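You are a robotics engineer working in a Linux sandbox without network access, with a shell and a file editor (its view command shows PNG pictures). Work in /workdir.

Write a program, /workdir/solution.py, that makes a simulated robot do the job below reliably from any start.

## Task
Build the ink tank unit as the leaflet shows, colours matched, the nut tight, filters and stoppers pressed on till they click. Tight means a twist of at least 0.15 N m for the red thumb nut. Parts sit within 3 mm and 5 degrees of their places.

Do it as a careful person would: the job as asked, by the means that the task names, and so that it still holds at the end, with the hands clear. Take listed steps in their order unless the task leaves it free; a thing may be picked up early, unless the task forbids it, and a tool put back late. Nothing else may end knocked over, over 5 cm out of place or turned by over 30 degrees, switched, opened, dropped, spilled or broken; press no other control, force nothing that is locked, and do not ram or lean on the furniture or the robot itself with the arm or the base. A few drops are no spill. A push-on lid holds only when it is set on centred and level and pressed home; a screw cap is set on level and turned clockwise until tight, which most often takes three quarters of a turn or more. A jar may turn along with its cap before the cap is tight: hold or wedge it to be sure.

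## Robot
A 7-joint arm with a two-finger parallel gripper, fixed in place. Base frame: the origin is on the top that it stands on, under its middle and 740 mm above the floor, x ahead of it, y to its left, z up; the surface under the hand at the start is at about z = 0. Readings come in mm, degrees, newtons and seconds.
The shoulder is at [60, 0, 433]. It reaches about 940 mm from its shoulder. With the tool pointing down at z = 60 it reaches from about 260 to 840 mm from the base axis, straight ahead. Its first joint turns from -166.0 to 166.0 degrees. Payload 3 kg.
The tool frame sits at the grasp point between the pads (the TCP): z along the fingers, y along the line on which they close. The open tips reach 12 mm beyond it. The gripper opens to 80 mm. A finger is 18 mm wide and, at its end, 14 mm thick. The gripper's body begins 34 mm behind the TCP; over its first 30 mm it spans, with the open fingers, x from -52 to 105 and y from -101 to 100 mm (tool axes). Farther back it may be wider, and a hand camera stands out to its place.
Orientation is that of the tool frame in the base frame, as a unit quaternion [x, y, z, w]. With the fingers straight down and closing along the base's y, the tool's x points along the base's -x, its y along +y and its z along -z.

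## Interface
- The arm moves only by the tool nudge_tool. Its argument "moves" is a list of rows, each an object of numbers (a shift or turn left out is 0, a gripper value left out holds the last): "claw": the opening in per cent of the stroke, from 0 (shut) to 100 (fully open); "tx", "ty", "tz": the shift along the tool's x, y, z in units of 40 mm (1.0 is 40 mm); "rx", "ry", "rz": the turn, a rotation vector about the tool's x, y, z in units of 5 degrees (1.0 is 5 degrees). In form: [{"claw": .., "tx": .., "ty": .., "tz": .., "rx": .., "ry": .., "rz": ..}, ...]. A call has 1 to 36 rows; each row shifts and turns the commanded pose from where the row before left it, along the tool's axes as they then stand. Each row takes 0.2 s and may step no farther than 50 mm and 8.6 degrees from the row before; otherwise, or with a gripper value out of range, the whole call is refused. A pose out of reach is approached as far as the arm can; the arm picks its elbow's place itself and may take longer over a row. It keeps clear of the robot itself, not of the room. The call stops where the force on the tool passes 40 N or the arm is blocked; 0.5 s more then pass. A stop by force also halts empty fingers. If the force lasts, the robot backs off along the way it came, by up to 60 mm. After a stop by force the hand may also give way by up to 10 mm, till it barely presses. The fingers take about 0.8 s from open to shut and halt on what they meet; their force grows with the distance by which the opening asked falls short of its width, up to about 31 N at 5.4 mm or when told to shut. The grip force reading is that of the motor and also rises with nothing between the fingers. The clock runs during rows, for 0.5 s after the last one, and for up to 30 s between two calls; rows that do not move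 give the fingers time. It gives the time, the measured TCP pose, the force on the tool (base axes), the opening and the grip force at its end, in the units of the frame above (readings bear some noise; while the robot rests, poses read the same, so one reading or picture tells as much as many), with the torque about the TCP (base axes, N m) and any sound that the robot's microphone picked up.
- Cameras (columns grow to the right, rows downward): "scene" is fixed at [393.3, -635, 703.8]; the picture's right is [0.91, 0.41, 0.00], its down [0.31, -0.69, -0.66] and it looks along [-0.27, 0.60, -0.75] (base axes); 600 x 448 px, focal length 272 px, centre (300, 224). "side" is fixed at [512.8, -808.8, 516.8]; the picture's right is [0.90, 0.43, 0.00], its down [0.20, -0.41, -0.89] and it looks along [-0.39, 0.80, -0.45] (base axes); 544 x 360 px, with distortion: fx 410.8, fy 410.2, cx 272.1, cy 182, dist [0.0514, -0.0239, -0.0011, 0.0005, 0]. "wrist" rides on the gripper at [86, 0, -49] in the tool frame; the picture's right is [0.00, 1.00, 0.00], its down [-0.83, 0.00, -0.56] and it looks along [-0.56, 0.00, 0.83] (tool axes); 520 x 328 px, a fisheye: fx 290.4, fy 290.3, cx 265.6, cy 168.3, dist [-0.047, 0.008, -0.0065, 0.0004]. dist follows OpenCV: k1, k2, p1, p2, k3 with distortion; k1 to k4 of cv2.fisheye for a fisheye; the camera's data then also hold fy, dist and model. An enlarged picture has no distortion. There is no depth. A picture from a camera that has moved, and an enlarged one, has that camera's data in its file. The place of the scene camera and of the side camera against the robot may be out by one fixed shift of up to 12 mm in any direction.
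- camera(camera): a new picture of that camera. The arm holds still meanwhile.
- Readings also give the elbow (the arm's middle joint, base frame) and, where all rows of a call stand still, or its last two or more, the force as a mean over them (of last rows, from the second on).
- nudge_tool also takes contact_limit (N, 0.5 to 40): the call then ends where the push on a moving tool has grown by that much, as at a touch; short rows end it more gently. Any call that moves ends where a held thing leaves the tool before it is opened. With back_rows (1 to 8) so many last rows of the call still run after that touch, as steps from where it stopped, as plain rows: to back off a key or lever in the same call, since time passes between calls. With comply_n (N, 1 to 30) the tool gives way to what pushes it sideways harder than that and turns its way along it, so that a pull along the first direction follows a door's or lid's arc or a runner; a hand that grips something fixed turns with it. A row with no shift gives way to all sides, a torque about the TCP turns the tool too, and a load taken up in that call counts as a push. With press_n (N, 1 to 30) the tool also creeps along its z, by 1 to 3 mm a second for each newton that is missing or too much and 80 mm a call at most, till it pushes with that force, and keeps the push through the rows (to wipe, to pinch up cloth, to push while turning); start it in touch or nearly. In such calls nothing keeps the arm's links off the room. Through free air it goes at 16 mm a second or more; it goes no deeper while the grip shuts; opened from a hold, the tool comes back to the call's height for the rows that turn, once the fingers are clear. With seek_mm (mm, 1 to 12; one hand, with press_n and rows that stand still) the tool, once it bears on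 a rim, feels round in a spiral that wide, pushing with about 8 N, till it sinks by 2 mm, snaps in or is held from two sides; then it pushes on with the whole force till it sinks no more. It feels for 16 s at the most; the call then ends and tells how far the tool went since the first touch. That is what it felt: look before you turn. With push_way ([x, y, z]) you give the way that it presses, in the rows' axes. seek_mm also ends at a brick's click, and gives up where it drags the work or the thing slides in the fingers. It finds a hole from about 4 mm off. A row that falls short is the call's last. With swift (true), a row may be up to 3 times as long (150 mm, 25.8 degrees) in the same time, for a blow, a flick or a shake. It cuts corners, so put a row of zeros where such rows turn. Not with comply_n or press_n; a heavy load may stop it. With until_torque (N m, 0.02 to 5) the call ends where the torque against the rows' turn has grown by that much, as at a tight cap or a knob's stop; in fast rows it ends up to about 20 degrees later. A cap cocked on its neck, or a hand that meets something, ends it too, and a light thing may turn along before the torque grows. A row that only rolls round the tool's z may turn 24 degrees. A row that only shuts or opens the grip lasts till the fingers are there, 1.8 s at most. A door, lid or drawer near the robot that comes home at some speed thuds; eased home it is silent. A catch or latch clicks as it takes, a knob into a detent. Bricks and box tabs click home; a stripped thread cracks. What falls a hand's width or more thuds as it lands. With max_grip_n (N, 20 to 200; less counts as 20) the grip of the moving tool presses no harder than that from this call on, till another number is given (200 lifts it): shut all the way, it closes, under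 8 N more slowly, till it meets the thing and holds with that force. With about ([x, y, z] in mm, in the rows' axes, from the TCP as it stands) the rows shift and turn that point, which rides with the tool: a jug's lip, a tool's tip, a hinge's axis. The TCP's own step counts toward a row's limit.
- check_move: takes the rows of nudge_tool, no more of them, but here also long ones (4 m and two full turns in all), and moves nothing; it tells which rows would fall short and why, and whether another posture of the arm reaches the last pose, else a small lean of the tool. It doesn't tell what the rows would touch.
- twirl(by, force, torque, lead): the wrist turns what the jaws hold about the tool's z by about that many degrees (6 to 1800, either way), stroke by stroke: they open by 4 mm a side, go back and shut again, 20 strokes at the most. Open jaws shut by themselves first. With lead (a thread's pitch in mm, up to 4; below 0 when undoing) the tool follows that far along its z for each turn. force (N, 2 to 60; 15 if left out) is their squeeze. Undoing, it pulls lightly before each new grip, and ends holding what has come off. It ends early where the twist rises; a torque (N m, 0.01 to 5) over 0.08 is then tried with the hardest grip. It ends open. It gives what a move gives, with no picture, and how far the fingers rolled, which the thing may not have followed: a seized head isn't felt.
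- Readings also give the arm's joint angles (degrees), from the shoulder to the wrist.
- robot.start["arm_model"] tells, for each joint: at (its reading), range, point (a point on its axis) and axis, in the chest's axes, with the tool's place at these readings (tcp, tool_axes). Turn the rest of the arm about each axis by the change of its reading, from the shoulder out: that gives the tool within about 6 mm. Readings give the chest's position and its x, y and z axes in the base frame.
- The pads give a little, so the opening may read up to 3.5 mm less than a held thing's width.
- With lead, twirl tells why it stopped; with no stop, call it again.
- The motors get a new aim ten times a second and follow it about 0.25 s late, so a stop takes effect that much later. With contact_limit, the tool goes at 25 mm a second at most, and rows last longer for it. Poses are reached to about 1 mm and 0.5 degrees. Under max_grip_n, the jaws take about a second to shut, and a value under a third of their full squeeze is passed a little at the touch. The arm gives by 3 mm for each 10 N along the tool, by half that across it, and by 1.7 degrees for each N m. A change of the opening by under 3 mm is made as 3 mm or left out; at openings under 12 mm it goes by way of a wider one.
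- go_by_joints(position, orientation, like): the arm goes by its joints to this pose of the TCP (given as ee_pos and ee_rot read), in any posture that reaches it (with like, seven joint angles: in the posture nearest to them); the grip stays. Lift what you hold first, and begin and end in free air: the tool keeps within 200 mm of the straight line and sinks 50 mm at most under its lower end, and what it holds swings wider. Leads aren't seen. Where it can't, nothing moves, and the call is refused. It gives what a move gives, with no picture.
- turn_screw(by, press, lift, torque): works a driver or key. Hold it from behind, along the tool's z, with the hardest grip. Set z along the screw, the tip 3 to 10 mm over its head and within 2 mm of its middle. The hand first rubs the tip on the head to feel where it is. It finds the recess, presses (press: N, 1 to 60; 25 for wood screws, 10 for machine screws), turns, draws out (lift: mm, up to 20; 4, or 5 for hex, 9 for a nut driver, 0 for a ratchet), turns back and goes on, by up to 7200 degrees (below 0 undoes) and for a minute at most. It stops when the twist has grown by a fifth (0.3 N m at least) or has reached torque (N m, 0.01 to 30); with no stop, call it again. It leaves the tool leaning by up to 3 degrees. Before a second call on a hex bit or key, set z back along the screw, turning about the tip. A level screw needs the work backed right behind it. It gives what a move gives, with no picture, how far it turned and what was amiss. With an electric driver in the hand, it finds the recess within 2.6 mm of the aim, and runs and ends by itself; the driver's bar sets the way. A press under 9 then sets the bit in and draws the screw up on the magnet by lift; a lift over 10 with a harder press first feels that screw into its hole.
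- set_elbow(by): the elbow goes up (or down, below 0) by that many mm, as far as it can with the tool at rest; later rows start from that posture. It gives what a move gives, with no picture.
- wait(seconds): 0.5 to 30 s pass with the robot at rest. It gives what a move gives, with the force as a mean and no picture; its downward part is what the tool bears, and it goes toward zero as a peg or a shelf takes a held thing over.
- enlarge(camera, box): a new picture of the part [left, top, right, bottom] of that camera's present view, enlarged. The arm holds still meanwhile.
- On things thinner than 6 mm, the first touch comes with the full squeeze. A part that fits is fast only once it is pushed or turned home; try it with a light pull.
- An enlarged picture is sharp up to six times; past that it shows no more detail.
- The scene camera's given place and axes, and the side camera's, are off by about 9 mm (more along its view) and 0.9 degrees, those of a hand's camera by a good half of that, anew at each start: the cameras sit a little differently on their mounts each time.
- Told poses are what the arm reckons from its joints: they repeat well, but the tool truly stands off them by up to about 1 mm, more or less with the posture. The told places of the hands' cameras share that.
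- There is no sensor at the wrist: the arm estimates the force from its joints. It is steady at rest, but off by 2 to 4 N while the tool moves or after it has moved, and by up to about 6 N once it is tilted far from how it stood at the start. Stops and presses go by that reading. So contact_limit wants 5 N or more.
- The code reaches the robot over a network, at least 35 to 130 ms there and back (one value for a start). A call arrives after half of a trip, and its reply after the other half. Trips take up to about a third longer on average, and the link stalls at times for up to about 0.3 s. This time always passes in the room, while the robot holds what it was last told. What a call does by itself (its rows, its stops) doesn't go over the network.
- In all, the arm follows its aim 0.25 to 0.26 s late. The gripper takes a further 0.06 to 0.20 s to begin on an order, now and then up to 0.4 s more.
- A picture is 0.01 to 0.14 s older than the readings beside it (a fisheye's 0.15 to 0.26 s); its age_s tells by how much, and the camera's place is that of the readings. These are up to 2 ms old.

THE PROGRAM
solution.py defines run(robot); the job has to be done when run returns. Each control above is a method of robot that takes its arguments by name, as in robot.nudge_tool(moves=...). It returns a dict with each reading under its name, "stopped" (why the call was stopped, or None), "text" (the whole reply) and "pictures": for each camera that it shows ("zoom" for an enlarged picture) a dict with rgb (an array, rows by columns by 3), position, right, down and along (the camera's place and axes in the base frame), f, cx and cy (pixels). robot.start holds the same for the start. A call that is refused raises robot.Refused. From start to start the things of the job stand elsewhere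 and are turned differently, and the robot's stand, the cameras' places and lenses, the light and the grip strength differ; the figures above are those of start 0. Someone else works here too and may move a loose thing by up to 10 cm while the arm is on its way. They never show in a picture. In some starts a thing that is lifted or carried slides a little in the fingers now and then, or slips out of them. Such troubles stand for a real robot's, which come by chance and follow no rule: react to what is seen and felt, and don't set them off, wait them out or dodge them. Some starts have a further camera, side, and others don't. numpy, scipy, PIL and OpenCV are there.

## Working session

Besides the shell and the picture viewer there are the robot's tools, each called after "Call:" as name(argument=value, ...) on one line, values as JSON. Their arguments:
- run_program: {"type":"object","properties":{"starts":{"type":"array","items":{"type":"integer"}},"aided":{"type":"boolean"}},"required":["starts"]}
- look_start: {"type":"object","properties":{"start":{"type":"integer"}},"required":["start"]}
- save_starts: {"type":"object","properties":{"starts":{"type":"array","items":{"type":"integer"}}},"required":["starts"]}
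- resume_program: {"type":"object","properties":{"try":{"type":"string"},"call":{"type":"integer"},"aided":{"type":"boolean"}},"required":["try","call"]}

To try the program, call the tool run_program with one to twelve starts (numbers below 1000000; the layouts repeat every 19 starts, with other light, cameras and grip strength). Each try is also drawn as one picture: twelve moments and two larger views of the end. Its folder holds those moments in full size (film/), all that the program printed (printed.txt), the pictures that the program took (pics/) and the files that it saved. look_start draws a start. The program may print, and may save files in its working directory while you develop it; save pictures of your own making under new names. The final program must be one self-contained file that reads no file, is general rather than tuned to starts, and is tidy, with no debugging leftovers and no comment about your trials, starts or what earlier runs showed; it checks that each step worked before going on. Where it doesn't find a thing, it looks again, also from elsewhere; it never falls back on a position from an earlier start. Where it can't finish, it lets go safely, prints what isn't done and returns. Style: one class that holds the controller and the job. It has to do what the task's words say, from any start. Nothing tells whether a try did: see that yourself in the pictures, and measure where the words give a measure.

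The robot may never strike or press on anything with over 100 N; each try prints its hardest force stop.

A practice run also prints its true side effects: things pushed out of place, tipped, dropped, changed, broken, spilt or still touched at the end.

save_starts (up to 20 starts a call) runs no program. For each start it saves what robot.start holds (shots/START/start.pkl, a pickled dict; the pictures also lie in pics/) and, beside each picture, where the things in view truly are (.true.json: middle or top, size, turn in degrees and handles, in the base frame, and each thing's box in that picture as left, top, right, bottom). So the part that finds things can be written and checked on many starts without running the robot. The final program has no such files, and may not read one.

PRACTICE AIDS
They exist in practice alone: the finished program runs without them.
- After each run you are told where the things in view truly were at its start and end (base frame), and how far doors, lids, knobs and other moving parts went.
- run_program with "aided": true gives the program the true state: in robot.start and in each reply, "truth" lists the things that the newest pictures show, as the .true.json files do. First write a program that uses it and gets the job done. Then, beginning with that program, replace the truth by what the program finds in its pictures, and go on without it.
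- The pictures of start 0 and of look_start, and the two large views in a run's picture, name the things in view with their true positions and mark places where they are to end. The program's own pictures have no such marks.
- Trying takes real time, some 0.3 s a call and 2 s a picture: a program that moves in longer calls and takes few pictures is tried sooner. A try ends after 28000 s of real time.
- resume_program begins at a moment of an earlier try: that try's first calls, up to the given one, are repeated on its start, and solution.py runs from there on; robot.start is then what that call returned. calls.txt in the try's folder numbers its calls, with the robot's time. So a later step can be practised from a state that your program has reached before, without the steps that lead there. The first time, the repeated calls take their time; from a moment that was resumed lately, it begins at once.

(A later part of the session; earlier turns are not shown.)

```bash
cd /workdir && cat src/a_head.py src/b_shapes.py
```

```text
"""Builds the ink tank unit: tanks, clamp bar, thumb nut, air filters, stoppers.

Lengths are in mm, angles in degrees, poses are 4 x 4 matrices in the base frame.
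"""
from functools import lru_cache
from itertools import product
from types import SimpleNamespace

import cv2
import numpy as np
from scipy.spatial import ConvexHull
from scipy.spatial.transform import Rotation

COLOURS = ("cyan", "magenta", "yellow", "black")
HUES = {"magenta": -4.0, "red": 38.0, "wood": 66.0, "yellow": 85.0, "cyan": 217.0}

# The unit, in the holder's frame: x along the row of bays, y to the back, z up from the table.
BAY_X = dict(zip(COLOURS, (-77.8, -32.0, 32.0, 77.8)))
BAY_HALF, BAY_WALL, BAY_FLOOR, BAY_RIM = (20.5, 25.6), (2.5, 2.9), 10.0, 32.3
POST_TOP, STUD_TOP, THREAD_PITCH = 80.5, 105.0, 1.0
TANK_HALF, TANK_HEIGHT, TANK_ROUND, PORT_HEIGHT = (20.0, 25.0), 75.0, 2.0, 8.0
PORT_Y = {"stopper": -16.0, "filter": 16.0}
BAR_HALF, BAR_HOLE = (100.0, 6.5, 5.0), 3.7
LEAFLET_WIDTH, LEAFLET_RUN, LEAFLET_TOP, LEAFLET_DEPTH = 420.0, 135.0, 265.0, 193.0
TRAY_FLOOR, WOOD_TOP = 6.5, 15.0

# Turned parts, from their lower end up: radius, foot, top, chamfer at the foot and at the top.
TURNED = {
    "stopper": ((4.7, 0.0, 6.5, 1.2, 0.0), (8.0, 6.5, 19.5, 0.3, 1.5)),
    "filter": ((6.2, 0.0, 9.0, 0.5, 0.0), (8.5, 9.0, 19.0, 1.0, 1.0), (2.8, 19.0, 25.0, 0.0, 0.3)),
    "nut": ((12.1, 0.0, 15.0, 0.6, 0.6),),
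}
MIDDLE = {"stopper": 11.0, "filter": 13.0, "nut": 7.5, "tank": 37.5, "bar": 0.0, "holder": 15.0, "leaflet": 0.0}

# For the search in pictures: its step for each kind of thing, and the points that it goes by if not the middle.
GRAIN = {"stopper": 2.0, "filter": 2.0, "nut": 2.5, "bar": 3.0, "holder": 3.0, "tank": 4.0, "leaflet": 10.0}
ANCHOR = {"holder": (BAY_X["magenta"], -36.0, 8.0), "leaflet": (0.0, 0.0, 0.0)}

# For each kind of part: the heights along it at which the pads may take it, how far above its seat
# it first meets the unit, and the height above its seat from which it is sighted in.
GRIP_AT = {"stopper": (13, 15, 17, 19), "filter": (14, 16, 18, 20), "nut": (11.3,), "tank": (66, 71), "bar": (1,)}
ENTRY = {"stopper": 6.5, "filter": 8.0, "nut": 10.0, "tank": 22.3, "bar": 20.0}
HOVER = {"stopper": 35.0, "filter": 35.0, "nut": 40.0, "tank": 100.0, "bar": 55.0}

# The hand, in the tool's frame.
PAD_Z, FINGER_TIP, CAMERA_SLANT = 3.7, 12.0, 34.0
PITCHES = (-26, -14, 0, 14, 28, 38, 44, 48, 52)
SLACK, RELEASE, APPROACH = 8.0, 5.0, 40.0


def pose(shift=(0, 0, 0), turn=(0, 0, 0)):
    """A pose from a shift and a rotation vector."""
    matrix = np.eye(4)
    matrix[:3, :3] = Rotation.from_rotvec(turn, degrees=True).as_matrix()
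    matrix[:3, 3] = shift
    return matrix


def turn_of(matrix):
    """The rotation vector of a pose or of a stack of poses."""
    return Rotation.from_matrix(matrix[..., :3, :3]).as_rotvec(degrees=True)


def carry(matrix, points):
    """Points given in a pose's frame, in the frame that the pose is given in."""
    return np.asarray(points, float) @ matrix[:3, :3].T + matrix[:3, 3]


def unit(vector):
    vector = np.asarray(vector, float)
    return vector / (np.linalg.norm(vector, axis=-1, keepdims=True) + 1e-12)


def heading(vector):
    return np.degrees(np.arctan2(vector[1], vector[0]))


def raised(matrix, by):
    return pose((0, 0, by)) @ matrix


def spun(matrix, step):
    """The pose turned about its own z by all multiples of the step."""
    return np.array([matrix @ pose(turn=(0, 0, angle)) for angle in range(0, 360, step)])


def hand_pose(place, yaw, pitch=0.0, roll=0.0):
    """The tool pointing down with its camera trailing the heading yaw; pitch raises the camera."""
    return (pose(place, (0, 0, yaw)) @ pose(turn=(0, 180 + pitch, 0)) @ pose(turn=(roll, 0, 0)))


def turns(axis, angles):
    """Rotation matrices about one axis, for an array of angles."""
    skew, angles = np.cross(np.eye(3), axis), np.radians(angles)[..., None, None]
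    return np.eye(3) + np.sin(angles) * skew + (1 - np.cos(angles)) * (skew @ skew)


def turned(matrices, vectors):
    return (matrices @ np.asarray(vectors)[..., None])[..., 0]


def angle_about(axis, start, end):
    """The turn about the axis that takes start towards end."""
    return np.degrees(np.arctan2(np.cross(start, end) @ axis, np.sum(start * end, -1) - (start @ axis) * (end @ axis)))


def two_angles(outer, inner, start, end, branch):
    """The turns about two square axes that take start to end (nan: none); branch is 1 or -1."""
    a, b = (end @ outer)[..., None], (start @ inner)[..., None]
    left = np.sum(start * start, -1, keepdims=True) - a * a - b * b
    between = a * outer + b * inner + branch * np.sqrt(np.where(left < -0.01, np.nan, np.abs(left))) * np.cross(outer, inner)
    return angle_about(outer, between, end), angle_about(inner, start, between)


def box(low, high, frame=None, pad=0.0):
    """A box as its middle's pose and its half sizes."""
    low, high = np.array(low, float), np.array(high, float)
    middle = pose((low + high) / 2)
    return (middle if frame is None else frame @ middle), np.abs(high - low) / 2 + pad


def drum(radius, foot, top, frame=None, pad=0.0):
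    """Four boxes that together make an eight-sided prism round a cylinder."""
    frame = np.eye(4) if frame is None else frame
    radius += pad
    return [box((-radius, -0.414 * radius, foot - pad), (radius, 0.414 * radius, top + pad),
                frame @ pose(turn=(0, 0, angle))) for angle in (0, 45, 90, 135)]


def corners(boxes):
    signs = np.array([(x, y, z) for x in (-1, 1) for y in (-1, 1) for z in (-1, 1)])
    return np.vstack([carry(frame, signs * half) for frame, half in boxes])


def box_gaps(frames, halves, others, most=40.0):
    """Least gap, up to `most`, between each of N sets of moving boxes and the other boxes."""
    gaps = np.full(len(frames), most)
    if not others or not len(frames):
        return gaps
    if len(frames) > 32:
        return np.concatenate([box_gaps(part, halves, others, most) for part in np.array_split(frames, 2)])
    fixed, sizes = np.array([b[0] for b in others]), np.array([b[1] for b in others])
    spans = np.einsum("naij,aj->nai", np.abs(frames[..., :3, :3]), halves) + most
    extents = np.einsum("bij,bj->bi", np.abs(fixed[:, :3, :3]), sizes)
    middles = frames[..., :3, 3]
    near = np.all((fixed[:, :3, 3] - extents < (middles + spans).max(axis=(0, 1)))
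                  & (fixed[:, :3, 3] + extents > (middles - spans).min(axis=(0, 1))), axis=1)
    fixed, sizes, extents = fixed[near], sizes[near], extents[near]
    offset = middles[:, :, None] - fixed[:, :3, 3]
    n, a, b = np.nonzero(np.all(np.abs(offset) < spans[:, :, None] + extents, axis=3))
    offset = np.einsum("pji,pj->pi", fixed[b, :3, :3], offset[n, a, b])
    own = np.einsum("pji,pjk->pki", fixed[b, :3, :3], frames[n, a, :3, :3])
    square = np.broadcast_to(np.eye(3), own.shape)
    crossed = np.cross(square[:, :, None], own[:, None]).reshape(-1, 9, 3)
    axes = unit(np.concatenate([square, own, crossed], axis=1))
    apart = (np.abs(axes @ offset[..., None]) - np.abs(axes) @ sizes[b][..., None]
             - np.abs(axes @ own.transpose(0, 2, 1)) @ halves[a][..., None])[..., 0]
    apart[np.linalg.norm(axes, axis=2) < 0.5] = -np.inf
    np.minimum.at(gaps, n, apart.max(axis=1, initial=-np.inf))
    return gaps



def hidden(eye, points, boxes):
    """Which points lie in or behind one of the boxes, seen from the eye."""
    frames, halves = np.array([b[0] for b in boxes]), np.array([b[1] for b in boxes])
    start = np.einsum("bji,bj->bi", frames[:, :3, :3], eye - frames[:, :3, 3])[:, None]
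    rays = (points - eye) @ frames[:, :3, :3] + 1e-9
    low, high = (-halves[:, None] - start) / rays, (halves[:, None] - start) / rays
    enter, leave = np.minimum(low, high).max(axis=2), np.maximum(low, high).min(axis=2)
    return np.any((0 < enter) & (enter < np.minimum(leave, 1)), axis=0)


def pierced(eye, points, planes, depth):
    """Which rays from the eye through the points enter a convex solid before `depth` times their length."""
    rates = (points - eye) @ planes[:, :3].T + 1e-9
    cuts = -(planes[:, :3] @ eye + planes[:, 3] + 0.1) / rates
    return np.where(rates < 0, cuts, 0).max(axis=1) < np.where(rates > 0, cuts, depth).min(axis=1).clip(max=depth)


def ring(radius, height, y=0.0):
    angles = np.radians(np.arange(0, 360, 15))
    return np.column_stack([radius * np.cos(angles), y + radius * np.sin(angles), np.full(24, height)])


def solid(tone, points):
    """A convex piece of a thing that shows in a tone."""
    points = np.array(list(points), float)
    return SimpleNamespace(tone=tone, points=points, planes=np.unique(ConvexHull(points).equations.round(5), axis=0))


def patch(tone, points, facing):
    """A flat piece that shows from one side."""
    return SimpleNamespace(tone=tone, points=np.array(list(points), float), planes=None, facing=unit(facing))


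def lathed(tone, radius, foot, top, lower=0.0, upper=0.0, y=0.0):
    return solid(tone, np.vstack([ring(radius - lower, foot, y), ring(radius, foot + lower, y),
                                  ring(radius, top - upper, y), ring(radius - upper, top, y)]))


def rounded(tone, half, height, radius):
    """A block with rounded edges."""
    signs = np.array(list(product((-1, 1), repeat=3)))
    core = signs * (np.array((*half, height / 2)) - radius) + (0, 0, height / 2)
    return solid(tone, (core[:, None] + signs[:, None] * radius * unit(signs[1:] > 0)).reshape(-1, 3))


@lru_cache(maxsize=None)
def pieces(kind, colour):
    """What a thing looks like."""
    up, front = (0, 0, 1), (0, -1, 0)
    if kind == "nut":
        return [lathed(colour, *TURNED[kind][0]), patch("dark", ring(3, 15), up), patch("dark", ring(3, 0), (0, 0, -1))]
    if kind in TURNED:
        tones = ("white", colour, "white") if kind == "filter" else (colour, colour)
        return [lathed(tone, *part) for tone, part in zip(tones, TURNED[kind])]
    if kind == "bar":
        x, y, z = BAR_HALF
        return [patch("white", product((-x, x), (-y, y), [z]), up), patch("dark", ring(BAR_HOLE, z), up)]
    if kind == "leaflet":
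        edges = ((0, 2), (LEAFLET_RUN, LEAFLET_TOP))
        return [patch("white", [(side * LEAFLET_WIDTH / 2, *edge) for side in (-1, 1) for edge in edges],
                      (0, -LEAFLET_TOP, LEAFLET_RUN))]
    if kind == "tank":
        top = TANK_HEIGHT + PORT_HEIGHT
        return [rounded(colour, TANK_HALF, TANK_HEIGHT, TANK_ROUND),
                lathed(colour, 7.5, TANK_HEIGHT, top, 0, 0.5, PORT_Y["stopper"]),
                lathed(colour, 3.0, TANK_HEIGHT, top, 0, 0.7, PORT_Y["filter"]),
                patch("dark", ring(4.9, top, PORT_Y["stopper"]), up),
                patch("white", product((-13, 13), [-TANK_HALF[1] - 0.1], (33, 68)), front)]
    x, y = np.add(BAY_HALF, BAY_WALL)
    found = [rounded("black", (115, 45), 8, 1.5),
             lathed("dark", 5, 8, POST_TOP), lathed("dark", 3, POST_TOP, STUD_TOP, 0, 1)]
    for side in (-1, 1):
        ends = side * (BAY_X["yellow"] - x), side * (BAY_X["black"] + x)
        found += [solid(None, product(ends, (-y, y), (8, BAY_RIM))), patch("white", product(ends, (-y, y), [BAY_RIM]), up)]
    for tone, middle in BAY_X.items():
        found.append(patch("dark", product(middle + BAY_HALF[0] * np.array((-1, 1)), (-BAY_HALF[1], BAY_HALF[1]), [BAY_RIM]), up))
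        found.append(patch(tone, product((middle - 17, middle + 17), [-y - 0.2], (14, 27)), front))
        if tone in HUES:
            found.append(patch(tone, product((middle - 17, middle + 17), (-41, -30.7), [8.3]), up))
    return found


def chroma(logs):
    """The colour of pixels, given by the logarithms of red, green and blue, as complex numbers."""
    return logs @ np.array([0.707 + 0.408j, -0.707 + 0.408j, -0.816j], np.complex64)


def toned(logs, tone):
    """How strongly pixels show a tone."""
    if tone in HUES:
        along = chroma(logs) * np.exp(-1j * np.radians(HUES[tone])).astype(np.complex64)
        return 0.5 * np.maximum(along.real - 2 * np.abs(along.imag), 0)
    return logs @ np.full(3, 1 / 3 if tone == "white" else -1 / 3, np.float32)


def eye_of(picture):
    """A picture's camera as a pose: x to the right, y down, z along the view."""
    eye = pose(picture["position"])
    eye[:3, :3] = Rotation.from_matrix(np.array([picture[key] for key in ("right", "down", "along")]).T).as_matrix()
    return eye


def project(view, points):
    """Pixels and depths of points."""
    local = (points - view.eye[:3, 3]) @ view.eye[:3, :3]
    return view.centre + view.f * local[..., :2] / np.maximum(local[..., 2:], 1), local[..., 2]


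def on_plane(view, pixels, height):
    """The points at a height that pixels show."""
    rays = (pixels - view.centre) @ view.eye[:3, :2].T + view.f * view.eye[:3, 2]
    return view.eye[:3, 3] + rays * (height - view.eye[2, 3]) / np.minimum(rays[..., 2:], -1)


def in_picture(view, pixels, margin=4):
    return np.all((pixels >= margin) & (pixels < np.array(view.logs.shape[1::-1]) - margin), axis=-1)


def outline(view, thing, frame, spacing):
    """Points on the contours that a thing shows at a pose: places, pixels, outward normals and tones."""
    eye, parts = carry(np.linalg.inv(frame), view.eye[:3, 3]), pieces(thing.kind, thing.colour)
    places, normals, tones = [np.zeros((0, 3))], [np.zeros((0, 2))], []
    for part in parts:
        if part.tone is None or part.planes is None and unit(eye - part.points.mean(axis=0)) @ part.facing < 0.25:
            continue
        pixels, depths = project(view, carry(frame, part.points))
        if depths.min() < 2:
            continue
        loop = cv2.convexHull(pixels.astype(np.float32), returnPoints=False)[:, 0]
        sides = part.points[np.roll(loop, -1)] - part.points[loop]
        lengths = np.linalg.norm(sides, axis=1) + 1e-9
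        count = int(np.clip(lengths.sum() / spacing, 10, 150))
        along = (np.arange(count) + 0.5) / count * lengths.sum()
        side = np.searchsorted(np.cumsum(lengths), along)
        points = part.points[loop[side]] + sides[side] * (1 - (np.cumsum(lengths)[side] - along) / lengths[side])[:, None]
        keep = np.ones(count, bool)
        for other in parts:
            if other is not part and other.planes is not None:
                keep &= ~pierced(eye, points, other.planes, 9.0 if other.tone == part.tone != "dark" else 1.0)
        places.append(carry(frame, points[keep]))
        normals.append(unit(pixels[np.roll(loop, -1)] - pixels[loop])[side[keep], ::-1] * (1, -1))
        tones += [part.tone] * keep.sum()
    places = np.vstack(places)
    return SimpleNamespace(places=places, pixels=project(view, places)[0], normals=np.vstack(normals), tones=np.array(tones, str))


def contrasts(view, contour, shifts, width):
    """How well the tones inside and outside a contour agree with the picture, for each shift of it (-1 to 1)."""
    total, weight = np.zeros(len(shifts), np.float32), 1e-6
    for tone in set(contour.tones):
        key = tone, int(round(2 * np.log2(width)))
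        if key not in view.blurred:
            image = toned(view.logs, tone)
            if tone in ("black", "white"):
                image = image - 1.5 * np.maximum(np.abs(chroma(view.logs)) - 0.2, 0)
            image = cv2.GaussianBlur(image, (0, 0), width / 2.5)
            view.blurred[key] = np.pad(image, 1, constant_values=np.nan)
        image, some = view.blurred[key], contour.tones == tone
        sides = []
        for way in (-width, width):
            grid = (shifts[:, None] + contour.pixels[some] + way * contour.normals[some] + 1.5).astype(np.int32)
            sides.append(image[grid[..., 1].clip(0, image.shape[0] - 1), grid[..., 0].clip(0, image.shape[1] - 1)])
        step = np.nan_to_num(sides[0] - sides[1])
        total += np.mean(step / (np.abs(step) + 0.1), axis=1) * np.sqrt(some.sum())
        weight += np.sqrt(some.sum())
    return total / weight


def edges(view, contour, reach):
    """For each contour point, how far out along its normal the best edge of its tone lies, and its strength (0 to 1)."""
    steps = np.arange(-np.ceil(reach) - 3, np.ceil(reach) + 3.1, 0.5)
    grid = contour.pixels[:, None] + steps[:, None] * contour.normals[:, None]
    sideways = contour.normals[:, None, ::-1] * (1.5, -1.5)
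    logs = sum(cv2.remap(view.logs, (grid + way * sideways).astype(np.float32), None, cv2.INTER_LINEAR,
                         borderMode=cv2.BORDER_REPLICATE) for way in (-1, 0, 1)) / 3
    slopes, steps = np.zeros((len(grid), len(steps) - 4)), steps[2:-2]
    for tone in set(contour.tones):
        some = contour.tones == tone
        profile = toned(logs[some], tone)
        slope = profile[:, :-4] - profile[:, 4:]
        slopes[some] = slope if tone in HUES else np.maximum(slope, -0.4 * slope)
    peaks = np.where((slopes > 0.02) & (slopes >= np.roll(slopes, 1, 1)) & (slopes > np.roll(slopes, -1, 1)), slopes, 0)
    neutral = np.isin(contour.tones, ("black", "white"))
    peaks[neutral] *= np.abs(chroma(logs[neutral, :-4])) < 0.45
    each = np.arange(len(grid))
    best = np.argmax(np.sqrt(peaks) * np.exp(-0.5 * (steps / reach) ** 2) * (np.abs(steps) <= reach), axis=1)
    changes = np.exp(logs[:, :-4]) - np.exp(logs[:, 4:])
    weights = np.maximum(np.sum(changes * changes[each, best][:, None], axis=2), 1e-6) ** 3
    weights *= np.abs(steps - steps[best, None]) <= 2.5
    return weights @ steps / weights.sum(axis=1), np.minimum(peaks[each, best] / 0.06, 1)
```

```bash
cd /workdir && cat src/c_motion.py src/d_look.py
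```

```text
class InkUnitBuilder:
    """The controller (kinematics, planning, moves, sight) and the job."""

    def __init__(self, robot):
        self.robot = robot
        self.things = {}
        self.table = [box((-3000, -3000, -500), (3000, 3000, 0))]
        self.woodwork = []
        self.held = None
        self.note(robot.start)
        self.lens = robot.start["pictures"]["wrist"]
        self.camera = np.linalg.inv(self.tool) @ eye_of(self.lens)
        self.mount = np.zeros(6)
        self.opening = self.gap
        model = robot.start["arm_model"]
        chest = np.array(robot.start["chest position"], float)
        self.zero, self.limits = np.array(model["at"]), np.array(model["range"])
        self.pivots, self.axes = np.array(model["point"]) + chest, unit(model["axis"])
        self.zero_tool = pose(np.array(model["tcp"]) + chest)
        self.zero_tool[:3, :3] = Rotation.from_matrix(np.array(model["tool_axes"]).T).as_matrix()

    def note(self, reply):
        """Keeps the readings of a reply."""
        self.tool = pose(reply["ee_pos"])
        self.tool[:3, :3] = Rotation.from_quat(reply["ee_rot"]).as_matrix()
        self.joints = np.array(reply["joint angles"], float)
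        self.force = np.array(reply["force"], float)
        self.gap = reply["finger_gap"]
        return reply

    # ------------------------------------------------------------------ kinematics

    def forward(self, joints):
        """Tool poses, joint pivots and joint axes for rows of joint angles."""
        moved = np.tile(np.eye(4), (len(joints), 1, 1))
        pivots, axes = [], []
        for angles, pivot, axis in zip((joints - self.zero).T, self.pivots, self.axes):
            pivots.append(moved[:, :3, :3] @ pivot + moved[:, :3, 3])
            axes.append(moved[:, :3, :3] @ axis)
            step = np.tile(np.eye(4), (len(joints), 1, 1))
            step[:, :3, :3] = turns(axis, angles)
            step[:, :3, 3] = pivot - step[:, :3, :3] @ pivot
            moved = moved @ step
        return moved @ self.zero_tool, np.stack(pivots, 1), np.stack(axes, 1)

    def follow(self, goals, seeds):
        """Joint angles near the seeds for tool poses, and which of the poses they reach."""
        goals = np.array(goals)
        joints = np.array(np.broadcast_to(seeds, (len(goals), 7)), float)
        for _ in range(25):
            tools, pivots, axes = self.forward(joints)
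            miss = np.hstack([(goals[:, :3, 3] - tools[:, :3, 3]) / 250,
                              np.radians(turn_of(goals @ np.linalg.inv(tools)))])
            if np.abs(miss).max() < 1e-4:
                break
            jacobian = np.concatenate([np.cross(axes, tools[:, None, :3, 3] - pivots) / 250, axes], 2)
            normal = jacobian.transpose(0, 2, 1) @ jacobian + 2e-4 * np.eye(6)
            step = np.degrees(jacobian @ np.linalg.solve(normal, miss[..., None]))[..., 0]
            joints += step / np.maximum(1, np.abs(step).max(axis=1, keepdims=True) / 15)
            joints = np.clip(joints, self.limits[:, 0] + 1, self.limits[:, 1] - 1)
        return joints, np.linalg.norm(miss, axis=1) < 0.003

    def solutions(self, goals):
        """For each tool pose a row of postures that reach it, spread over the last joint's range, with costs."""
        shoulder, elbow, wrist, flange = self.pivots[[1, 3, 5, 6]]
        axes, moved = self.axes, (np.array(goals) @ np.linalg.inv(self.zero_tool))[:, None]
        roll = np.arange(self.limits[6, 0] + 8, self.limits[6, 1] - 7, 6.0) - self.zero[6]
        turn = moved[..., :3, :3] @ turns(axes[6], -roll)
        reach = turned(moved[..., :3, :3], flange) + moved[..., :3, 3] + turned(turn, wrist - flange) - shoulder
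        fore, upper = wrist - elbow, shoulder - elbow
        cosine = (fore @ fore + upper @ upper - np.sum(reach * reach, -1)) / (2 * np.linalg.norm(fore) * np.linalg.norm(upper))
        folded = angle_about(axes[3], fore, upper)
        bend = folded - np.sign(folded) * np.degrees(np.arccos(np.where(np.abs(cosine) < 0.99, cosine, np.nan)))
        found = []
        for wrist_branch in (1, -1):
            twist, tilt = two_angles(axes[4], axes[5], -turned(np.swapaxes(turn, -1, -2), reach),
                                     turned(turns(axes[3], -bend), upper) - fore, wrist_branch)
            rest = turn @ turns(axes[5], -tilt) @ turns(axes[4], -twist) @ turns(axes[3], -bend)
            for shoulder_branch in (1, -1):
                pan, lean = two_angles(axes[0], axes[1], axes[2], turned(rest, axes[2]), shoulder_branch)
                swivel = angle_about(axes[2], axes[1], turned(turns(axes[1], -lean) @ turns(axes[0], -pan) @ rest, axes[1]))
                found.append(np.stack([pan, lean, swivel, bend, twist, tilt, roll + 0 * pan], -1))
        middle = self.limits.mean(axis=1)
        joints = (np.concatenate(found, 1) + self.zero - middle + 180) % 360 - 180 + middle
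        room = np.minimum(joints - self.limits[:, 0], self.limits[:, 1] - joints)
        costs = (np.sum(12 / np.maximum(room, 1), -1) + (joints[..., 2] / 45) ** 2 + (joints[..., 4] / 90) ** 2
                 + np.maximum(-joints[..., 1] - 20, 0) / 5)
        return joints, np.where((room.min(axis=-1) > 3.5) & (np.abs(joints[..., 2]) < 85), costs, np.inf)

    def postures(self, tools, boxes, rise=0.0):
        """The best posture at `rise` above each tool pose from which the arm can come down to it, and its cost."""
        low, costs = self.solutions(tools)
        high, high_costs = self.solutions(raised(tools, rise)) if rise else (low, costs)
        costs = np.maximum(costs, high_costs) + np.nan_to_num(np.abs(high - low).max(axis=-1), nan=np.inf) ** 2 / 900
        row, some = np.nonzero(costs < np.minimum(costs.min(axis=1, keepdims=True) + 2.5, 1e3))
        gaps = np.minimum(self.arm_clearance(low[row, some], boxes), self.arm_clearance(high[row, some], boxes))
        total = np.full(costs.shape, np.inf)
        total[row, some] = np.where(gaps > 0, costs[row, some] + 10 / np.maximum(gaps, 1), np.inf)
        return high[np.arange(len(high)), total.argmin(axis=1)], total.min(axis=1)

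    # ------------------------------------------------------------------ clearance

    @staticmethod
    def solids(kind, frame, pad=0.0):
        """The boxes that a thing of this kind fills."""
        if kind in TURNED:
            return [b for radius, foot, top, _, _ in TURNED[kind] for b in drum(radius, foot, top, frame, pad)]
        if kind == "bar":
            return [box(-np.array(BAR_HALF), BAR_HALF, frame, pad)]
        if kind == "tank":
            (x, y), top = TANK_HALF, TANK_HEIGHT + PORT_HEIGHT
            return [box((-x, -y, 0), (x, y, TANK_HEIGHT), frame, pad),
                    box((-3, PORT_Y["filter"] - 3, TANK_HEIGHT), (3, PORT_Y["filter"] + 3, top), frame, pad),
                    *drum(7.5, TANK_HEIGHT, top, frame @ pose((0, PORT_Y["stopper"], 0)), pad)]
        if kind == "holder":
            return [box((-115, -45, 0), (115, 45, BAY_FLOOR), frame, pad),
                    box((-101, -28.5, 0), (101, 28.5, BAY_RIM), frame, pad),
                    box((-5, -5, 0), (5, 5, POST_TOP), frame, pad), box((-3, -3, 0), (3, 3, STUD_TOP), frame, pad)]
        slope = np.degrees(np.arctan2(LEAFLET_TOP, LEAFLET_RUN))
        half, length = LEAFLET_WIDTH / 2, np.hypot(LEAFLET_RUN, LEAFLET_TOP)
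        return [box((-half, 0, -110), (half, length, 0), frame @ pose(turn=(slope, 0, 0)), pad + 10),
                box((-2000, LEAFLET_DEPTH - 20, -100), (2000, 1000, 2000), frame)]

    def obstacles(self, *ignored):
        """The boxes of the robot's stand, the trays' woodwork and all things but the ignored and the held one."""
        boxes = [*self.woodwork, box((-212, -142, 62), (147, 217, 102)), box((-100, -95, 100), (100, 95, 125)),
                 box((-220, 120, 100), (-120, 220, 1500)), *drum(125, 0, 62),
                 *drum(72, 100, 300, pose(self.pivots[0] * (1, 1, 0))),
                 *drum(95, 300, 490, pose(self.pivots[0] * (1, 1, 0)))]
        for thing in self.things.values():
            if thing.pose is not None and thing is not self.held and all(thing is not i for i in ignored):
                boxes += self.solids(thing.kind, thing.pose, thing.doubt)
        return boxes

    @staticmethod
    def hand_boxes(opening, closed=None):
        """The hand's boxes, with a margin on all but the fingers, which may sweep to `closed`."""
        inner, outer = (opening if closed is None else closed) / 2, opening / 2
        boxes = [box((-19, -101, -60), (19, 101, -34), pad=2), box((-26, -101, -80), (26, 101, -48), pad=2),
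                 box((-32, -104, -140), (32, 104, -66), pad=3), box((-52, -18, -76), (-20, 18, -42), pad=2),
                 box((-17, -16, -26), (17, 16, 1), pose((86, 0, -49), (0, -34, 0)), 4),
                 box((20, -8, -100), (90, 8, -66), pad=3), box((-48, -48, -262), (48, 48, -100), pad=6)]
        for side in (1, -1):
            boxes += [box((-8.7, side * inner, -6), (8.7, side * (outer + 13.6), FINGER_TIP)),
                      box((-9.5, side * (inner + 6), -14), (9.5, side * (outer + 19), -6)),
                      box((-10.5, side * (inner + 6), -34), (10.5, side * (outer + 26), -14))]
        return boxes

    def clearance(self, tools, boxes, opening, closed=None, load=(), most=25.0):
        """Least gap between the boxes and the hand with its load, for each tool pose."""
        parts = self.hand_boxes(opening, closed) + list(load)
        frames = np.reshape(tools, (-1, 1, 4, 4)) @ np.array([part[0] for part in parts])
        return box_gaps(frames, np.array([part[1] for part in parts]), boxes, most)

    def arm_clearance(self, joints, boxes):
        """Least gap between the boxes and the forearm, which bulges to one side at the wrist, for each posture."""
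        _, pivots, axes = self.forward(joints)
        frames = np.tile(np.eye(4), (len(joints), 1, 1, 1))
        frames[:, 0, :3, :3] = np.stack([np.cross(axes[:, 5], axes[:, 4]), axes[:, 5], axes[:, 4]], 2)
        frames[:, 0, :3, 3] = pivots[:, 5] + 38 * axes[:, 5] - 75 * axes[:, 4]
        return box_gaps(frames, np.array([(52.0, 94.0, 126.0)]), boxes + self.table, 25.0)

    def load(self):
        """The held thing's boxes in the tool's frame."""
        return self.solids(self.held.kind, self.held.grip, 1.0) if self.held else []

    # ------------------------------------------------------------------ moves

    def rows(self, goal, step=30.0, turn=6.0, start=None):
        """Rows that lead straight to the goal."""
        change = np.linalg.inv(self.tool if start is None else start) @ goal
        shift, twist = change[:3, 3], turn_of(change)
        count = int(np.ceil(max(np.linalg.norm(shift) / step, np.linalg.norm(twist) / turn, 1e-6)))
        rows = []
        for done in range(count):
            local = pose(turn=twist * done / count)[:3, :3].T @ shift
            values = np.concatenate([local / 40, twist / 5]) / count
            rows.append(dict(zip(("tx", "ty", "tz", "rx", "ry", "rz"), values.tolist())))
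        return rows

    def nudge(self, rows, **options):
        for first in range(0, len(rows), 36):
            reply = self.note(self.robot.nudge_tool(moves=rows[first:first + 36], **options))
            if reply["stopped"]:
                break
        return reply

    def line(self, goal, step=30.0, **options):
        return self.nudge(self.rows(goal, step), **options)

    def rest(self, seconds=0.5):
        return self.note(self.robot.wait(seconds=seconds))

    def set_opening(self, opening, **options):
        self.opening = opening
        return self.nudge([{"claw": float(np.clip(opening / 0.8, 0, 100))}], **options)

    def path_gaps(self, stations, boxes):
        """Gaps along straight joint moves through the stations."""
        path = []
        for first, second in zip(stations, stations[1:]):
            ends = self.forward(np.array([first, second]))[0][:, :3, 3]
            count = 3 + int(np.abs(second - first).max() / 6 + np.linalg.norm(ends[1] - ends[0]) / 20)
            path.append(np.linspace(first, second, count))
        path = np.vstack(path)
        return np.minimum(self.clearance(self.forward(path)[0], boxes, self.gap, load=self.load()),
                          self.arm_clearance(path, boxes))

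    def route(self, joints):
        """Stations of a clear way by the joints from here to there, or None."""
        boxes = self.obstacles() + self.table
        ends = np.array([self.joints, joints])
        tools = self.forward(ends)[0]
        ways = [[]]
        for height in (150, 200, 260, 330, 400):
            lifts = [raised(tool, max(0.0, height - tool[2, 3])) for tool in tools]
            above, reached = self.follow(lifts, ends)
            for side in np.flatnonzero(~reached):
                lifts[side][:2, 3] = self.pivots[0, :2] + 450 * unit(lifts[side][:2, 3] - self.pivots[0, :2])
                above[side] = self.follow([lifts[side]], ends[side])[0][0]
            between = np.array([0, -10, 0, 145, 0, 45, 0]) + above.mean(axis=0) * (1, 0, 0, 0, 0, 0, 1)
            between[0] += above[:, 2].mean()
            ways += [[above[0]], [above[1]], list(above), [above[0], between, above[1]]]
        best, best_gap = None, 0.0
        for way in ways:
            stations = [ends[0], *way, ends[1]]
            gaps = self.path_gaps(stations, boxes)
            count = np.arange(len(gaps))
            wanted = np.minimum(np.minimum(gaps[0] - 1 + 2 * count, gaps[-1] - 1 + 2 * count[::-1]), 25)
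            if np.all(gaps >= wanted):
                return stations
            least = np.min(gaps - np.minimum(wanted, min(gaps[0], gaps[-1], 9) - 1.5))
            if least > best_gap:
                best, best_gap = stations, least
        return best

    def travel(self, joints):
        """Goes by the joints to a posture, round all known things. Tells whether it got there."""
        stations = self.route(joints)
        if stations is None:
            return False
        for first, second in zip(stations, stations[1:]):
            if np.abs(second - first).max() < 0.5:
                continue
            hops = 1 + int(np.abs(second - first)[:6].max() / 60)
            for like in np.linspace(first, second, hops + 1)[1:]:
                goal = self.forward(like[None])[0][0]
                try:
                    reply = self.note(self.robot.go_by_joints(
                        position=goal[:3, 3].tolist(), like=like.tolist(),
                        orientation=Rotation.from_matrix(goal[:3, :3]).as_quat().tolist()))
                except self.robot.Refused as refusal:
                    print("refused", refusal)
                    return False
                if reply["stopped"]:
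                    return False
        return True

    # ------------------------------------------------------------------ pictures

    def look(self, target, span):
        """An enlarged picture from the hand's camera that covers `span` round the target."""
        self.rest()
        lens, local = self.lens, carry(np.linalg.inv(self.tool @ self.camera), target)
        angle = np.arctan2(np.linalg.norm(local[:2]), local[2])
        radius = lens["f"] * angle * (1 + np.dot(lens["dist"], angle ** np.arange(2, 9, 2)))
        size = np.array(lens["rgb"].shape[1::-1])
        half = np.clip(lens["f"] * np.arctan2(span / 2, np.linalg.norm(local)), size[0] / 12, size[1] / 2)
        middle = np.clip((lens["cx"], lens["cy"]) + radius * unit(local[:2]), half, size - half)
        window = [int(round(value)) for value in (*(middle - half), *(middle + half))]
        picture = self.robot.enlarge(camera="wrist", box=window)["pictures"]["zoom"]
        hand = [(self.tool @ frame, half + 1) for frame, half in self.hand_boxes(self.gap)[-6:]]
        logs = np.log(cv2.GaussianBlur(picture["rgb"].astype(np.float32), (0, 0), 0.8) + 12)
        return self.settle_eye(SimpleNamespace(logs=logs, blurred={}, told=eye_of(picture), tool=self.tool, hand=hand,
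                                               f=picture["f"], centre=np.array((picture["cx"], picture["cy"])) - 0.5))

    def face(self, target, distance, slants, unlike=(), ignored=(), towards=None):
        """Takes the camera to a clear view of the target, at one of the slants from the vertical.

        It shuns the lines of sight of the views `unlike` and favours the heading `towards`. Tells whether it got there.
        """
        tools, eyes = [], []
        for yaw, (slant, aside) in product(range(0, 360, 20), slants):
            tool = hand_pose((0, 0, 0), yaw, CAMERA_SLANT - slant - aside)
            eye = tool @ self.camera @ pose(turn=(aside, 0, 0))
            tools.append(pose(target - carry(eye, (0, 0, distance))) @ tool)
            eyes.append(target - distance * eye[:3, 2])
        tools, boxes = np.array(tools), self.obstacles()
        sights = unit(target - np.array(eyes))
        joints, costs = self.postures(tools, boxes)
        costs += np.abs(joints - self.joints) @ (2, 1, 1, 1, 1, 1, 0.5) / 100
        costs[self.clearance(tools, boxes + self.table, self.gap, load=self.load()) < 15] = np.inf
        around, screens = target + 10 * np.array([(0, 0, 0), (1, 0, 0), (-1, 0, 0), (0, 1, 0), (0, -1, 0)]), self.screens(*ignored)
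        costs += [20 * hidden(eye, around, screens).mean() for eye in eyes]
        for view in unlike:
            apart = np.degrees(np.arccos(np.clip(sights @ unit(target - view.told[:3, 3]), -1, 1)))
            costs += np.maximum(45 - apart, 0) / 3
        if towards is not None:
            costs += 6 * (1 - unit(sights[:, :2]) @ unit(towards[:2]))
        return any(costs[index] < np.inf and self.travel(joints[index]) for index in np.argsort(costs)[:6])

    def screens(self, *ignored):
        """The boxes that may hide a thing from the camera."""
        return self.obstacles(*ignored)[len(self.woodwork):]
```

```bash
cd /workdir && cat src/e_sight.py src/g_plan.py
```

```text
    # ------------------------------------------------------------------ sight

    def settle_eye(self, view):
        """Places a view's camera by what is known of its mount."""
        origin = view.tool @ pose(self.camera[:3, 3])
        view.eye = origin @ pose(self.mount[:3], self.mount[3:]) @ np.linalg.inv(origin) @ view.told
        return view

    @staticmethod
    def middle(thing, frame=None):
        return carry(thing.pose if frame is None else frame, (0, 0, MIDDLE[thing.kind]))

    @staticmethod
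    def seen_outline(view, thing, frame, spacing, screens, shift=(0, 0)):
        """The part of a thing's outline that lies in the picture and behind nothing."""
        contour = outline(view, thing, frame, spacing)
        contour.pixels = contour.pixels + shift
        seen = in_picture(view, contour.pixels) & ~hidden(view.eye[:3, 3], contour.places, screens + view.hand)
        return SimpleNamespace(**{key: value[seen] for key, value in vars(contour).items()})

    def fit(self, thing, guess, views, search, spread=None, axes=None, slop=0.5, calibrate=False):
        """Fits a thing's outline to the edges in the views, starting up to `search` off.

        `spread` tells how far it may shift and turn from the guess along `axes`, and `slop` how far each
        picture may be off. Gives the pose, the share of the outline that was found and the evidence for it.
        """
        middle, screens = self.middle(thing, guess), self.screens(thing)
        axes = pose(middle) if axes is None else axes
        tilt = 20 if thing.kind in TURNED else 0.1 if thing.kind in ("holder", "leaflet") else 3
        spread = (20, 20, 4, tilt, tilt, 20) if spread is None else spread
        width, shown, scales, shifts = GRAIN[thing.kind] / 2, [], [], []
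        for view in views:
            scale = view.f / np.linalg.norm(middle - view.eye[:3, 3])
            contour = self.seen_outline(view, thing, guess, 8 / scale, screens)
            if len(contour.tones) >= 12:
                steps = np.arange(-(search // width), search // width + 1) * width * scale
                grid = np.array(list(product(steps, steps)))
                agreement = contrasts(view, contour, grid, max(1.2, width * scale))
                shown.append(view)
                scales.append(scale)
                shifts.append(grid[np.argmax(agreement - 0.03 * np.linalg.norm(grid, axis=1) / (scale * max(search, 1)))] / scale)
        state = np.concatenate([np.zeros(6), self.mount, np.ravel(shifts)])
        loose = np.concatenate([spread, np.repeat((5, 0.6), 3), np.full(2 * len(shown), slop)])
        free = np.flatnonzero(np.repeat((True, calibrate, True), (6, 6, 2 * len(shown))))
        frame, hits = guess, np.zeros(0)
        for reach in GRAIN[thing.kind] * np.array((1.2, 1.0, 0.8, 0.6, 0.45, 0.3, 0.2, 0.2)):
            normal, pull, hits = np.diag(loose ** -2.0), -state / loose ** 2, np.zeros(0)
            for index, (view, scale) in enumerate(zip(shown, scales)):
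                own = slice(12 + 2 * index, 14 + 2 * index)
                contour = self.seen_outline(view, thing, frame, 6 / scale, screens, state[own] * scale)
                if not len(contour.tones):
                    continue
                misses, strengths = edges(view, contour, max(2.0, reach * scale))
                rays = contour.places - view.eye[:3, 3]
                depths = (rays @ view.eye[:3, 2])[:, None]
                sideways = contour.normals @ view.eye[:3, :2].T
                slopes = view.f / depths * (sideways - np.sum(sideways * rays, 1, keepdims=True) / depths * view.eye[:3, 2])
                rows = np.zeros((len(rays), len(state)))
                rows[:, 0:3] = slopes @ axes[:3, :3]
                rows[:, 3:6] = np.radians(np.cross(contour.places - carry(axes, state[:3]), slopes) @ axes[:3, :3])
                rows[:, 6:9] = -slopes @ view.tool[:3, :3]
                rows[:, 9:12] = -np.radians(np.cross(rays, slopes) @ view.tool[:3, :3])
                rows[:, own] = contour.normals * scale
                weights = strengths / (1 + (misses / max(0.6, reach * scale / 3)) ** 2) / (1 + (0.3 * scale) ** 2)
                normal += rows.T @ (rows * weights[:, None])
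                pull += rows.T @ (misses * weights)
                hits = np.append(hits, strengths * np.exp(-0.5 * (misses / max(0.8, 0.12 * GRAIN[thing.kind] * scale)) ** 2))
            state[free] += np.linalg.solve(normal[np.ix_(free, free)], pull[free])
            frame = axes @ pose(state[:3], state[3:6]) @ np.linalg.inv(axes) @ guess
            if calibrate:
                self.mount = state[6:12].copy()
                shown = [self.settle_eye(view) for view in shown]
        strain = np.mean((state[12:] / slop) ** 2) if shown else 0.0
        share = hits.sum() / (len(hits) + 4) - 0.02 * strain
        return SimpleNamespace(pose=frame, share=share, evidence=(share - 0.45) * np.sqrt(len(hits)), views=len(shown), strain=strain)

    @staticmethod
    def attitudes(kind, fallen):
        """The poses in which a thing may rest on the table, with its middle over the origin."""
        lying, step = (0, 90, 0), {"bar": 3, "leaflet": 3, "holder": 4, "tank": 15}.get(kind, 20)
        if kind == "nut":
            rests = [((0, 0, 0), 7.5, 1)] + [(lying, 12, 180)] * fallen
        elif kind in TURNED:
            rests = [(lying, 8, 360), ((0, 0, 0), MIDDLE[kind], 1), ((0, 180, 0), TURNED[kind][-1][2] - MIDDLE[kind], 1)]
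        elif kind == "tank":
            sides = [((0, way, 0), TANK_HALF[0], 360) for way in (90, -90)] + [((way, 0, 0), TANK_HALF[1], 360) for way in (90, -90)]
            rests = [((0, 0, 0), MIDDLE[kind], 360)] + sides * fallen
        elif kind == "bar":
            rests = [((0, 0, 0), WOOD_TOP - 3, 180)]
        else:
            rests = [((0, 0, 0), MIDDLE[kind] - TRAY_FLOOR / 2, 360)]
        return [pose((0, 0, height + TRAY_FLOOR / 2), (0, 0, yaw)) @ pose(turn=turn) @ pose((0, 0, -MIDDLE[kind]))
                for turn, height, span in rests for yaw in range(0, span, step)]

    def guesses(self, thing, view, near, radius, fallen):
        """Poses within a radius of a place at which the thing's outline agrees with the view, each with how well."""
        grain, screens, found = GRAIN[thing.kind], self.screens(thing) + view.hand, []
        eye, size = view.eye[:3, 3], np.array(view.logs.shape[1::-1])
        attitudes = self.attitudes(thing.kind, fallen)
        anchor = np.array(ANCHOR.get(thing.kind, (0, 0, MIDDLE[thing.kind])), float)
        height = carry(attitudes[0], anchor)[2]
        scale = view.f / np.linalg.norm(on_plane(view, view.centre, height) - eye)
        pixels = np.array(list(product(*(np.arange(2, end - 2, max(1.5, grain * scale)) for end in size))))
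        logs = view.logs[pixels[:, 1].astype(int), pixels[:, 0].astype(int)]
        likely = toned(logs, thing.colour) > 0.15 if thing.colour in HUES else np.abs(chroma(logs)) < 0.3
        if thing.kind == "tank" and radius < 50:
            likely[:] = True
        if thing.colour not in HUES and thing.kind != "leaflet":
            window = np.ones((int(scale * {"tank": 60}.get(thing.kind, 22)) | 1,) * 2, np.uint8)
            relief = cv2.morphologyEx(toned(view.logs, "white"), cv2.MORPH_GRADIENT, window)
            likely &= relief[pixels[:, 1].astype(int), pixels[:, 0].astype(int)] > 0.25
        spots = on_plane(view, pixels, height)
        likely &= np.linalg.norm(spots[:, :2] - near[:2], axis=1) < radius
        likely[likely] = ~hidden(eye, spots[likely], screens)
        pixels, spots = pixels[likely], spots[likely]
        cells = np.round((spots[:, :2] - near[:2]) / (60 * grain ** 0.3)) @ (1, 1000)
        for cell in set(cells):
            some, best = cells == cell, []
            for attitude in attitudes:
                placed = carry(attitude, anchor)
                frame = pose(on_plane(view, pixels[some].mean(axis=0), placed[2]) - placed) @ attitude
                contour = outline(view, thing, frame, 2.5 * grain)
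                agreement = contrasts(view, contour, pixels[some] - pixels[some].mean(axis=0), max(1.2, 0.8 * grain * scale))
                top = np.argmax(agreement)
                best.append((agreement[top], pose(on_plane(view, pixels[some][top], placed[2]) - placed) @ attitude))
            found += sorted(best, key=lambda guess: -guess[0])[:8]
        return found

    def sightings(self, thing, views, near, radius, fallen=False, tries=8, slop=1.0):
        """Fits of a thing that is sought in the views within a radius of a place, the best first."""
        guesses = [guess for view in views for guess in self.guesses(thing, view, near, radius, fallen)]
        tried, size = [], 8 * GRAIN[thing.kind]
        for _, guess in sorted(guesses, key=lambda guess: -guess[0]):
            beside = [other for other in tried if np.linalg.norm(self.middle(thing, guess) - self.middle(thing, other)) < size]
            alike = [np.linalg.norm(turn_of(np.linalg.inv(guess) @ other)) < 35 for other in beside]
            if len(tried) < tries and not any(alike) and (len(beside) < 2 or radius < 50):
                tried.append(guess)
        fits = [self.fit(thing, guess, views, 4 + 3 * slop, slop=slop) for guess in tried]
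        return sorted(fits, key=lambda fit: -fit.evidence)

    # ------------------------------------------------------------------ planning

    def ways_down(self, tools, boxes, opening, rise, closed=None, load=()):
        """For tool poses that are come at from `rise` above: the joints up there, and a cost (inf: barred)."""
        joints, costs = np.zeros((len(tools), 7)), np.full(len(tools), np.inf)
        gaps = np.where(self.clearance(tools, self.table, opening, closed, most=1.0) > 0, 8.0, 0.0)
        for lift in [height for height in (0, 4, 10, 20, 40, 70) if height < rise] + [rise]:
            free = gaps > 0
            gaps[free] = np.minimum(gaps[free], self.clearance(
                raised(tools[free], lift), boxes, opening, None if lift else closed, load, most=8.0))
        free = np.flatnonzero(gaps > 0)
        if len(free):
            joints[free], costs[free] = self.postures(tools[free], boxes, rise)
            costs[free] += 6 / (gaps[free] + 1)
        return joints, costs

    def grasps(self, thing):
        """Ways to take a thing where it lies: the tool's pose, the thing's width there and a cost."""
        across, along = thing.pose[:3, 1], thing.pose[:3, 2]
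        if thing.kind == "tank":
            faces = [(across, 2 * TANK_HALF[1], 0), (thing.pose[:3, 0], 2 * TANK_HALF[0], 0)]
        elif thing.kind == "bar":
            faces = [(across, 2 * BAR_HALF[1], 0), (along, 2 * BAR_HALF[2], 0)]
        else:
            width, length = 2 * max(part[0] for part in TURNED[thing.kind]), TURNED[thing.kind][-1][2]
            faces = [(frame[:3, 1], width, 0) for frame in spun(thing.pose, 15)[:12]]
            if abs(along[2]) < 0.8:
                faces = [(across, width, 0), (along, length, 3)]
        found = []
        for normal, width, penalty in faces:
            if abs(normal[2]) > 0.3:
                continue
            lengthwise = penalty > 0
            rolls = int(thing.kind in TURNED and abs(along[2]) < 0.8)
            heights = [width / 2] if lengthwise else GRIP_AT[thing.kind]
            skews = [(0, 0)] + [(yaw, roll) for yaw in (-20, 0, 20) for roll in (-10, 0, 10) if yaw or roll] * rolls
            for (rank, height), side, pitch, (skew, roll) in product(enumerate(heights), (90, -90), PITCHES, skews):
                if rank and (skew or roll):
                    continue
                tool = hand_pose((0, 0, 0), heading(normal) + side + skew, pitch, roll)
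                tool[:3, 3] = carry(thing.pose, (0, 0, height)) - PAD_Z * tool[:3, 2]
                opening = width + SLACK + 0.3 * abs(skew)
                lowest = carry(tool, corners(self.hand_boxes(opening)[-6:]))[:, 2].min()
                tool = raised(tool, max(0.0, self.floor_at(tool[:3, 3]) + 1.0 - lowest))
                found.append((tool, width, opening, penalty + 0.5 * rank + abs(pitch) / 25 + abs(skew) / 5 + abs(roll) / 4))
        return [np.array(column) for column in zip(*found)] if found else [np.zeros((0, 4, 4))] + [np.zeros(0)] * 3

    def takes(self, thing, wanted=None):
        """The grasps that the arm can make, cheapest first; `wanted` picks among the thing's poses in the tool."""
        tools, widths, openings, costs = self.grasps(thing)
        grips = np.linalg.inv(tools) @ thing.pose
        chosen = np.ones(len(tools), bool) if wanted is None else wanted(grips)
        found = []
        for opening, width in set(zip(openings[chosen], widths[chosen])):
            some = np.flatnonzero(chosen & (openings == opening) & (widths == width))
            joints, extra = self.ways_down(tools[some], self.obstacles(thing), opening, APPROACH, closed=width)
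            found += [SimpleNamespace(grip=grips[i], width=width, opening=opening, joints=above, cost=costs[i] + cost)
                      for i, above, cost in zip(some, joints, extra) if cost < np.inf]
        return sorted(found, key=lambda take: take.cost)

    def seat(self, thing):
        """The pose that a part has in the finished unit."""
        top = BAY_FLOOR + TANK_HEIGHT
        if thing.kind in PORT_Y:
            sunk = TANK_HEIGHT + PORT_HEIGHT - ENTRY[thing.kind]
            return self.things[f"{thing.colour} tank"].pose @ pose((0, PORT_Y[thing.kind], sunk))
        return self.holder.pose @ pose({"tank": (BAY_X.get(thing.colour, 0), 0, BAY_FLOOR),
                                        "bar": (0, 0, top + BAR_HALF[2]),
                                        "nut": (0, 0, top + 2 * BAR_HALF[2])}[thing.kind])

    @staticmethod
    def fit_grips(kind, grips):
        """Which of a part's poses in the tool allow it to be set into the unit."""
        square = np.abs(grips[:, 1, 1 if kind in ("tank", "bar") else 2])
        lean = np.degrees(np.arccos(np.clip(-grips[:, 2, 2], -1, 1)))
        if kind in ("tank", "bar"):
            return (square > 0.99) & (lean < (48 if kind == "tank" else 25))
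        return (square < 0.1) & (lean < (3 if kind == "nut" else 48))

    def setting(self, thing, grip, width):
        """The cheapest way to set a part, held so, on its seat: its pose there, the joints above and a cost."""
        goals = spun(self.seat(thing), {"tank": 360, "bar": 180}.get(thing.kind, 15))
        tools = goals @ np.linalg.inv(grip)
        boxes = self.obstacles(thing, self.things.get(f"{thing.colour} tank") if thing.kind == "tank" else None)
        short = 3.0 * (thing.kind in PORT_Y)
        joints, costs = self.ways_down(raised(tools, short), boxes, width + RELEASE, HOVER[thing.kind] - short, closed=width)
        if short:
            costs += 2.0 * (self.clearance(tools, boxes, width, most=1.0) < 0.5)
        if thing.kind == "nut":
            costs += np.abs(joints[:, 6] - self.limits[6].mean() + 70) / 20
        best = np.argmin(costs)
        return SimpleNamespace(goal=goals[best], joints=joints[best], cost=costs[best])

    def direct_take(self, thing):
        """The best grasp with which the part can go straight into the unit, or None."""
        best, least = None, np.inf
        for take in self.takes(thing, lambda grips: self.fit_grips(thing.kind, grips)):
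            if take.cost < least:
                cost = take.cost + self.setting(thing, take.grip, take.width).cost
                if cost < least:
                    best, least = take, cost
        return best

    def free_spots(self, thing):
        """Clear places on the table or in a tray, between the things that stand there."""
        holder, leaflet = self.holder.pose, self.things["leaflet"].pose
        outline = np.vstack([corners(self.table[1:] + self.solids("holder", holder)),
                             carry(leaflet, [(x * LEAFLET_WIDTH / 2, 0, 0) for x in (-1, 1)])])
        outline = cv2.convexHull(outline[:, :2].astype(np.float32))
        radius = {"bar": 110, "tank": 50}.get(thing.kind, 32)
        spots = [(*spot[:2], self.floor_at(spot))
                 for spot in carry(holder, list(product(range(-440, 441, 40), range(-120, 201, 40), [0])))
                 if cv2.pointPolygonTest(outline, (spot[0], spot[1]), True) > 30]
        frames = np.array([[pose(np.add(spot, (0, 0, 61)))] for spot in spots])
        gaps = box_gaps(frames, np.array([(radius, radius, 60.0)]), self.obstacles(thing), most=60.0)
        chosen = []
        for index in np.argsort(-gaps):
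            if gaps[index] > 0 and all(np.linalg.norm(np.subtract(spots[index], spot)) > 70 for spot in chosen):
                chosen.append(spots[index])
        return chosen[:14]

    def resting_poses(self, thing):
        """Poses on clear places from which the part could be taken straight into the unit, with costs."""
        lying = thing.kind in PORT_Y and thing.pose[2, 2] < 0.8
        attitude = pose(turn=(0, 90 * lying, 0)) @ pose((0, 0, -MIDDLE[thing.kind]))
        attitude = raised(attitude, -corners(self.solids(thing.kind, attitude))[:, 2].min())
        goals = np.array([frame @ attitude for spot in self.free_spots(thing) for frame in spun(pose(spot), 30)])
        if not len(goals):
            return goals, np.zeros(0)
        tools, widths, openings, costs = self.grasps(SimpleNamespace(kind=thing.kind, pose=goals[0]))
        grips = np.linalg.inv(tools) @ goals[0]
        for best in sorted(np.flatnonzero(self.fit_grips(thing.kind, grips)), key=lambda index: costs[index]):
            if self.setting(thing, grips[best], widths[best]).cost < np.inf:
                costs = self.ways_down(raised(goals @ np.linalg.inv(grips[best]), 0.5), self.obstacles(thing),
                                       openings[best], APPROACH)[1]
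                return goals[costs < np.inf], costs[costs < np.inf]
        return goals[:0], np.zeros(0)

    def laying(self, thing, grip, width, goals, costs):
        """The cheapest way to lay a part, held so, at one of the goals: its pose there, the joints above, a cost."""
        options = []
        for tilt in (0, 16, -16):
            tools = goals @ np.linalg.inv(grip)
            tools = tools @ pose(turn=(0, tilt, 0))
            drop = [self.floor_at(goal[:3, 3]) - corners(self.solids(thing.kind, tool @ grip))[:, 2].min()
                    for goal, tool in zip(goals, tools)]
            tools[:, 2, 3] += np.array(drop) + 1.0
            upright = np.flatnonzero(tools[:, 2, 2] < -0.6)
            joints, extra = self.ways_down(tools[upright], self.obstacles(thing), width + RELEASE, APPROACH)
            options += [SimpleNamespace(goal=tools[i] @ grip, joints=above, cost=costs[i] + cost)
                        for i, above, cost in zip(upright, joints, extra) if cost < np.inf]
            if options:
                return min(options, key=lambda option: option.cost)
        return None

    def roundabout_take(self, thing):
        """A grasp with which the part can be laid down again where it is better to take, and those places."""
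        goals, costs = self.resting_poses(thing)
        if len(goals):
            for take in self.takes(thing)[:40]:
                if self.laying(thing, take.grip, take.width, goals, costs):
                    return take, goals, costs
        raise RuntimeError(f"I find no way to take the {thing.name}")
```

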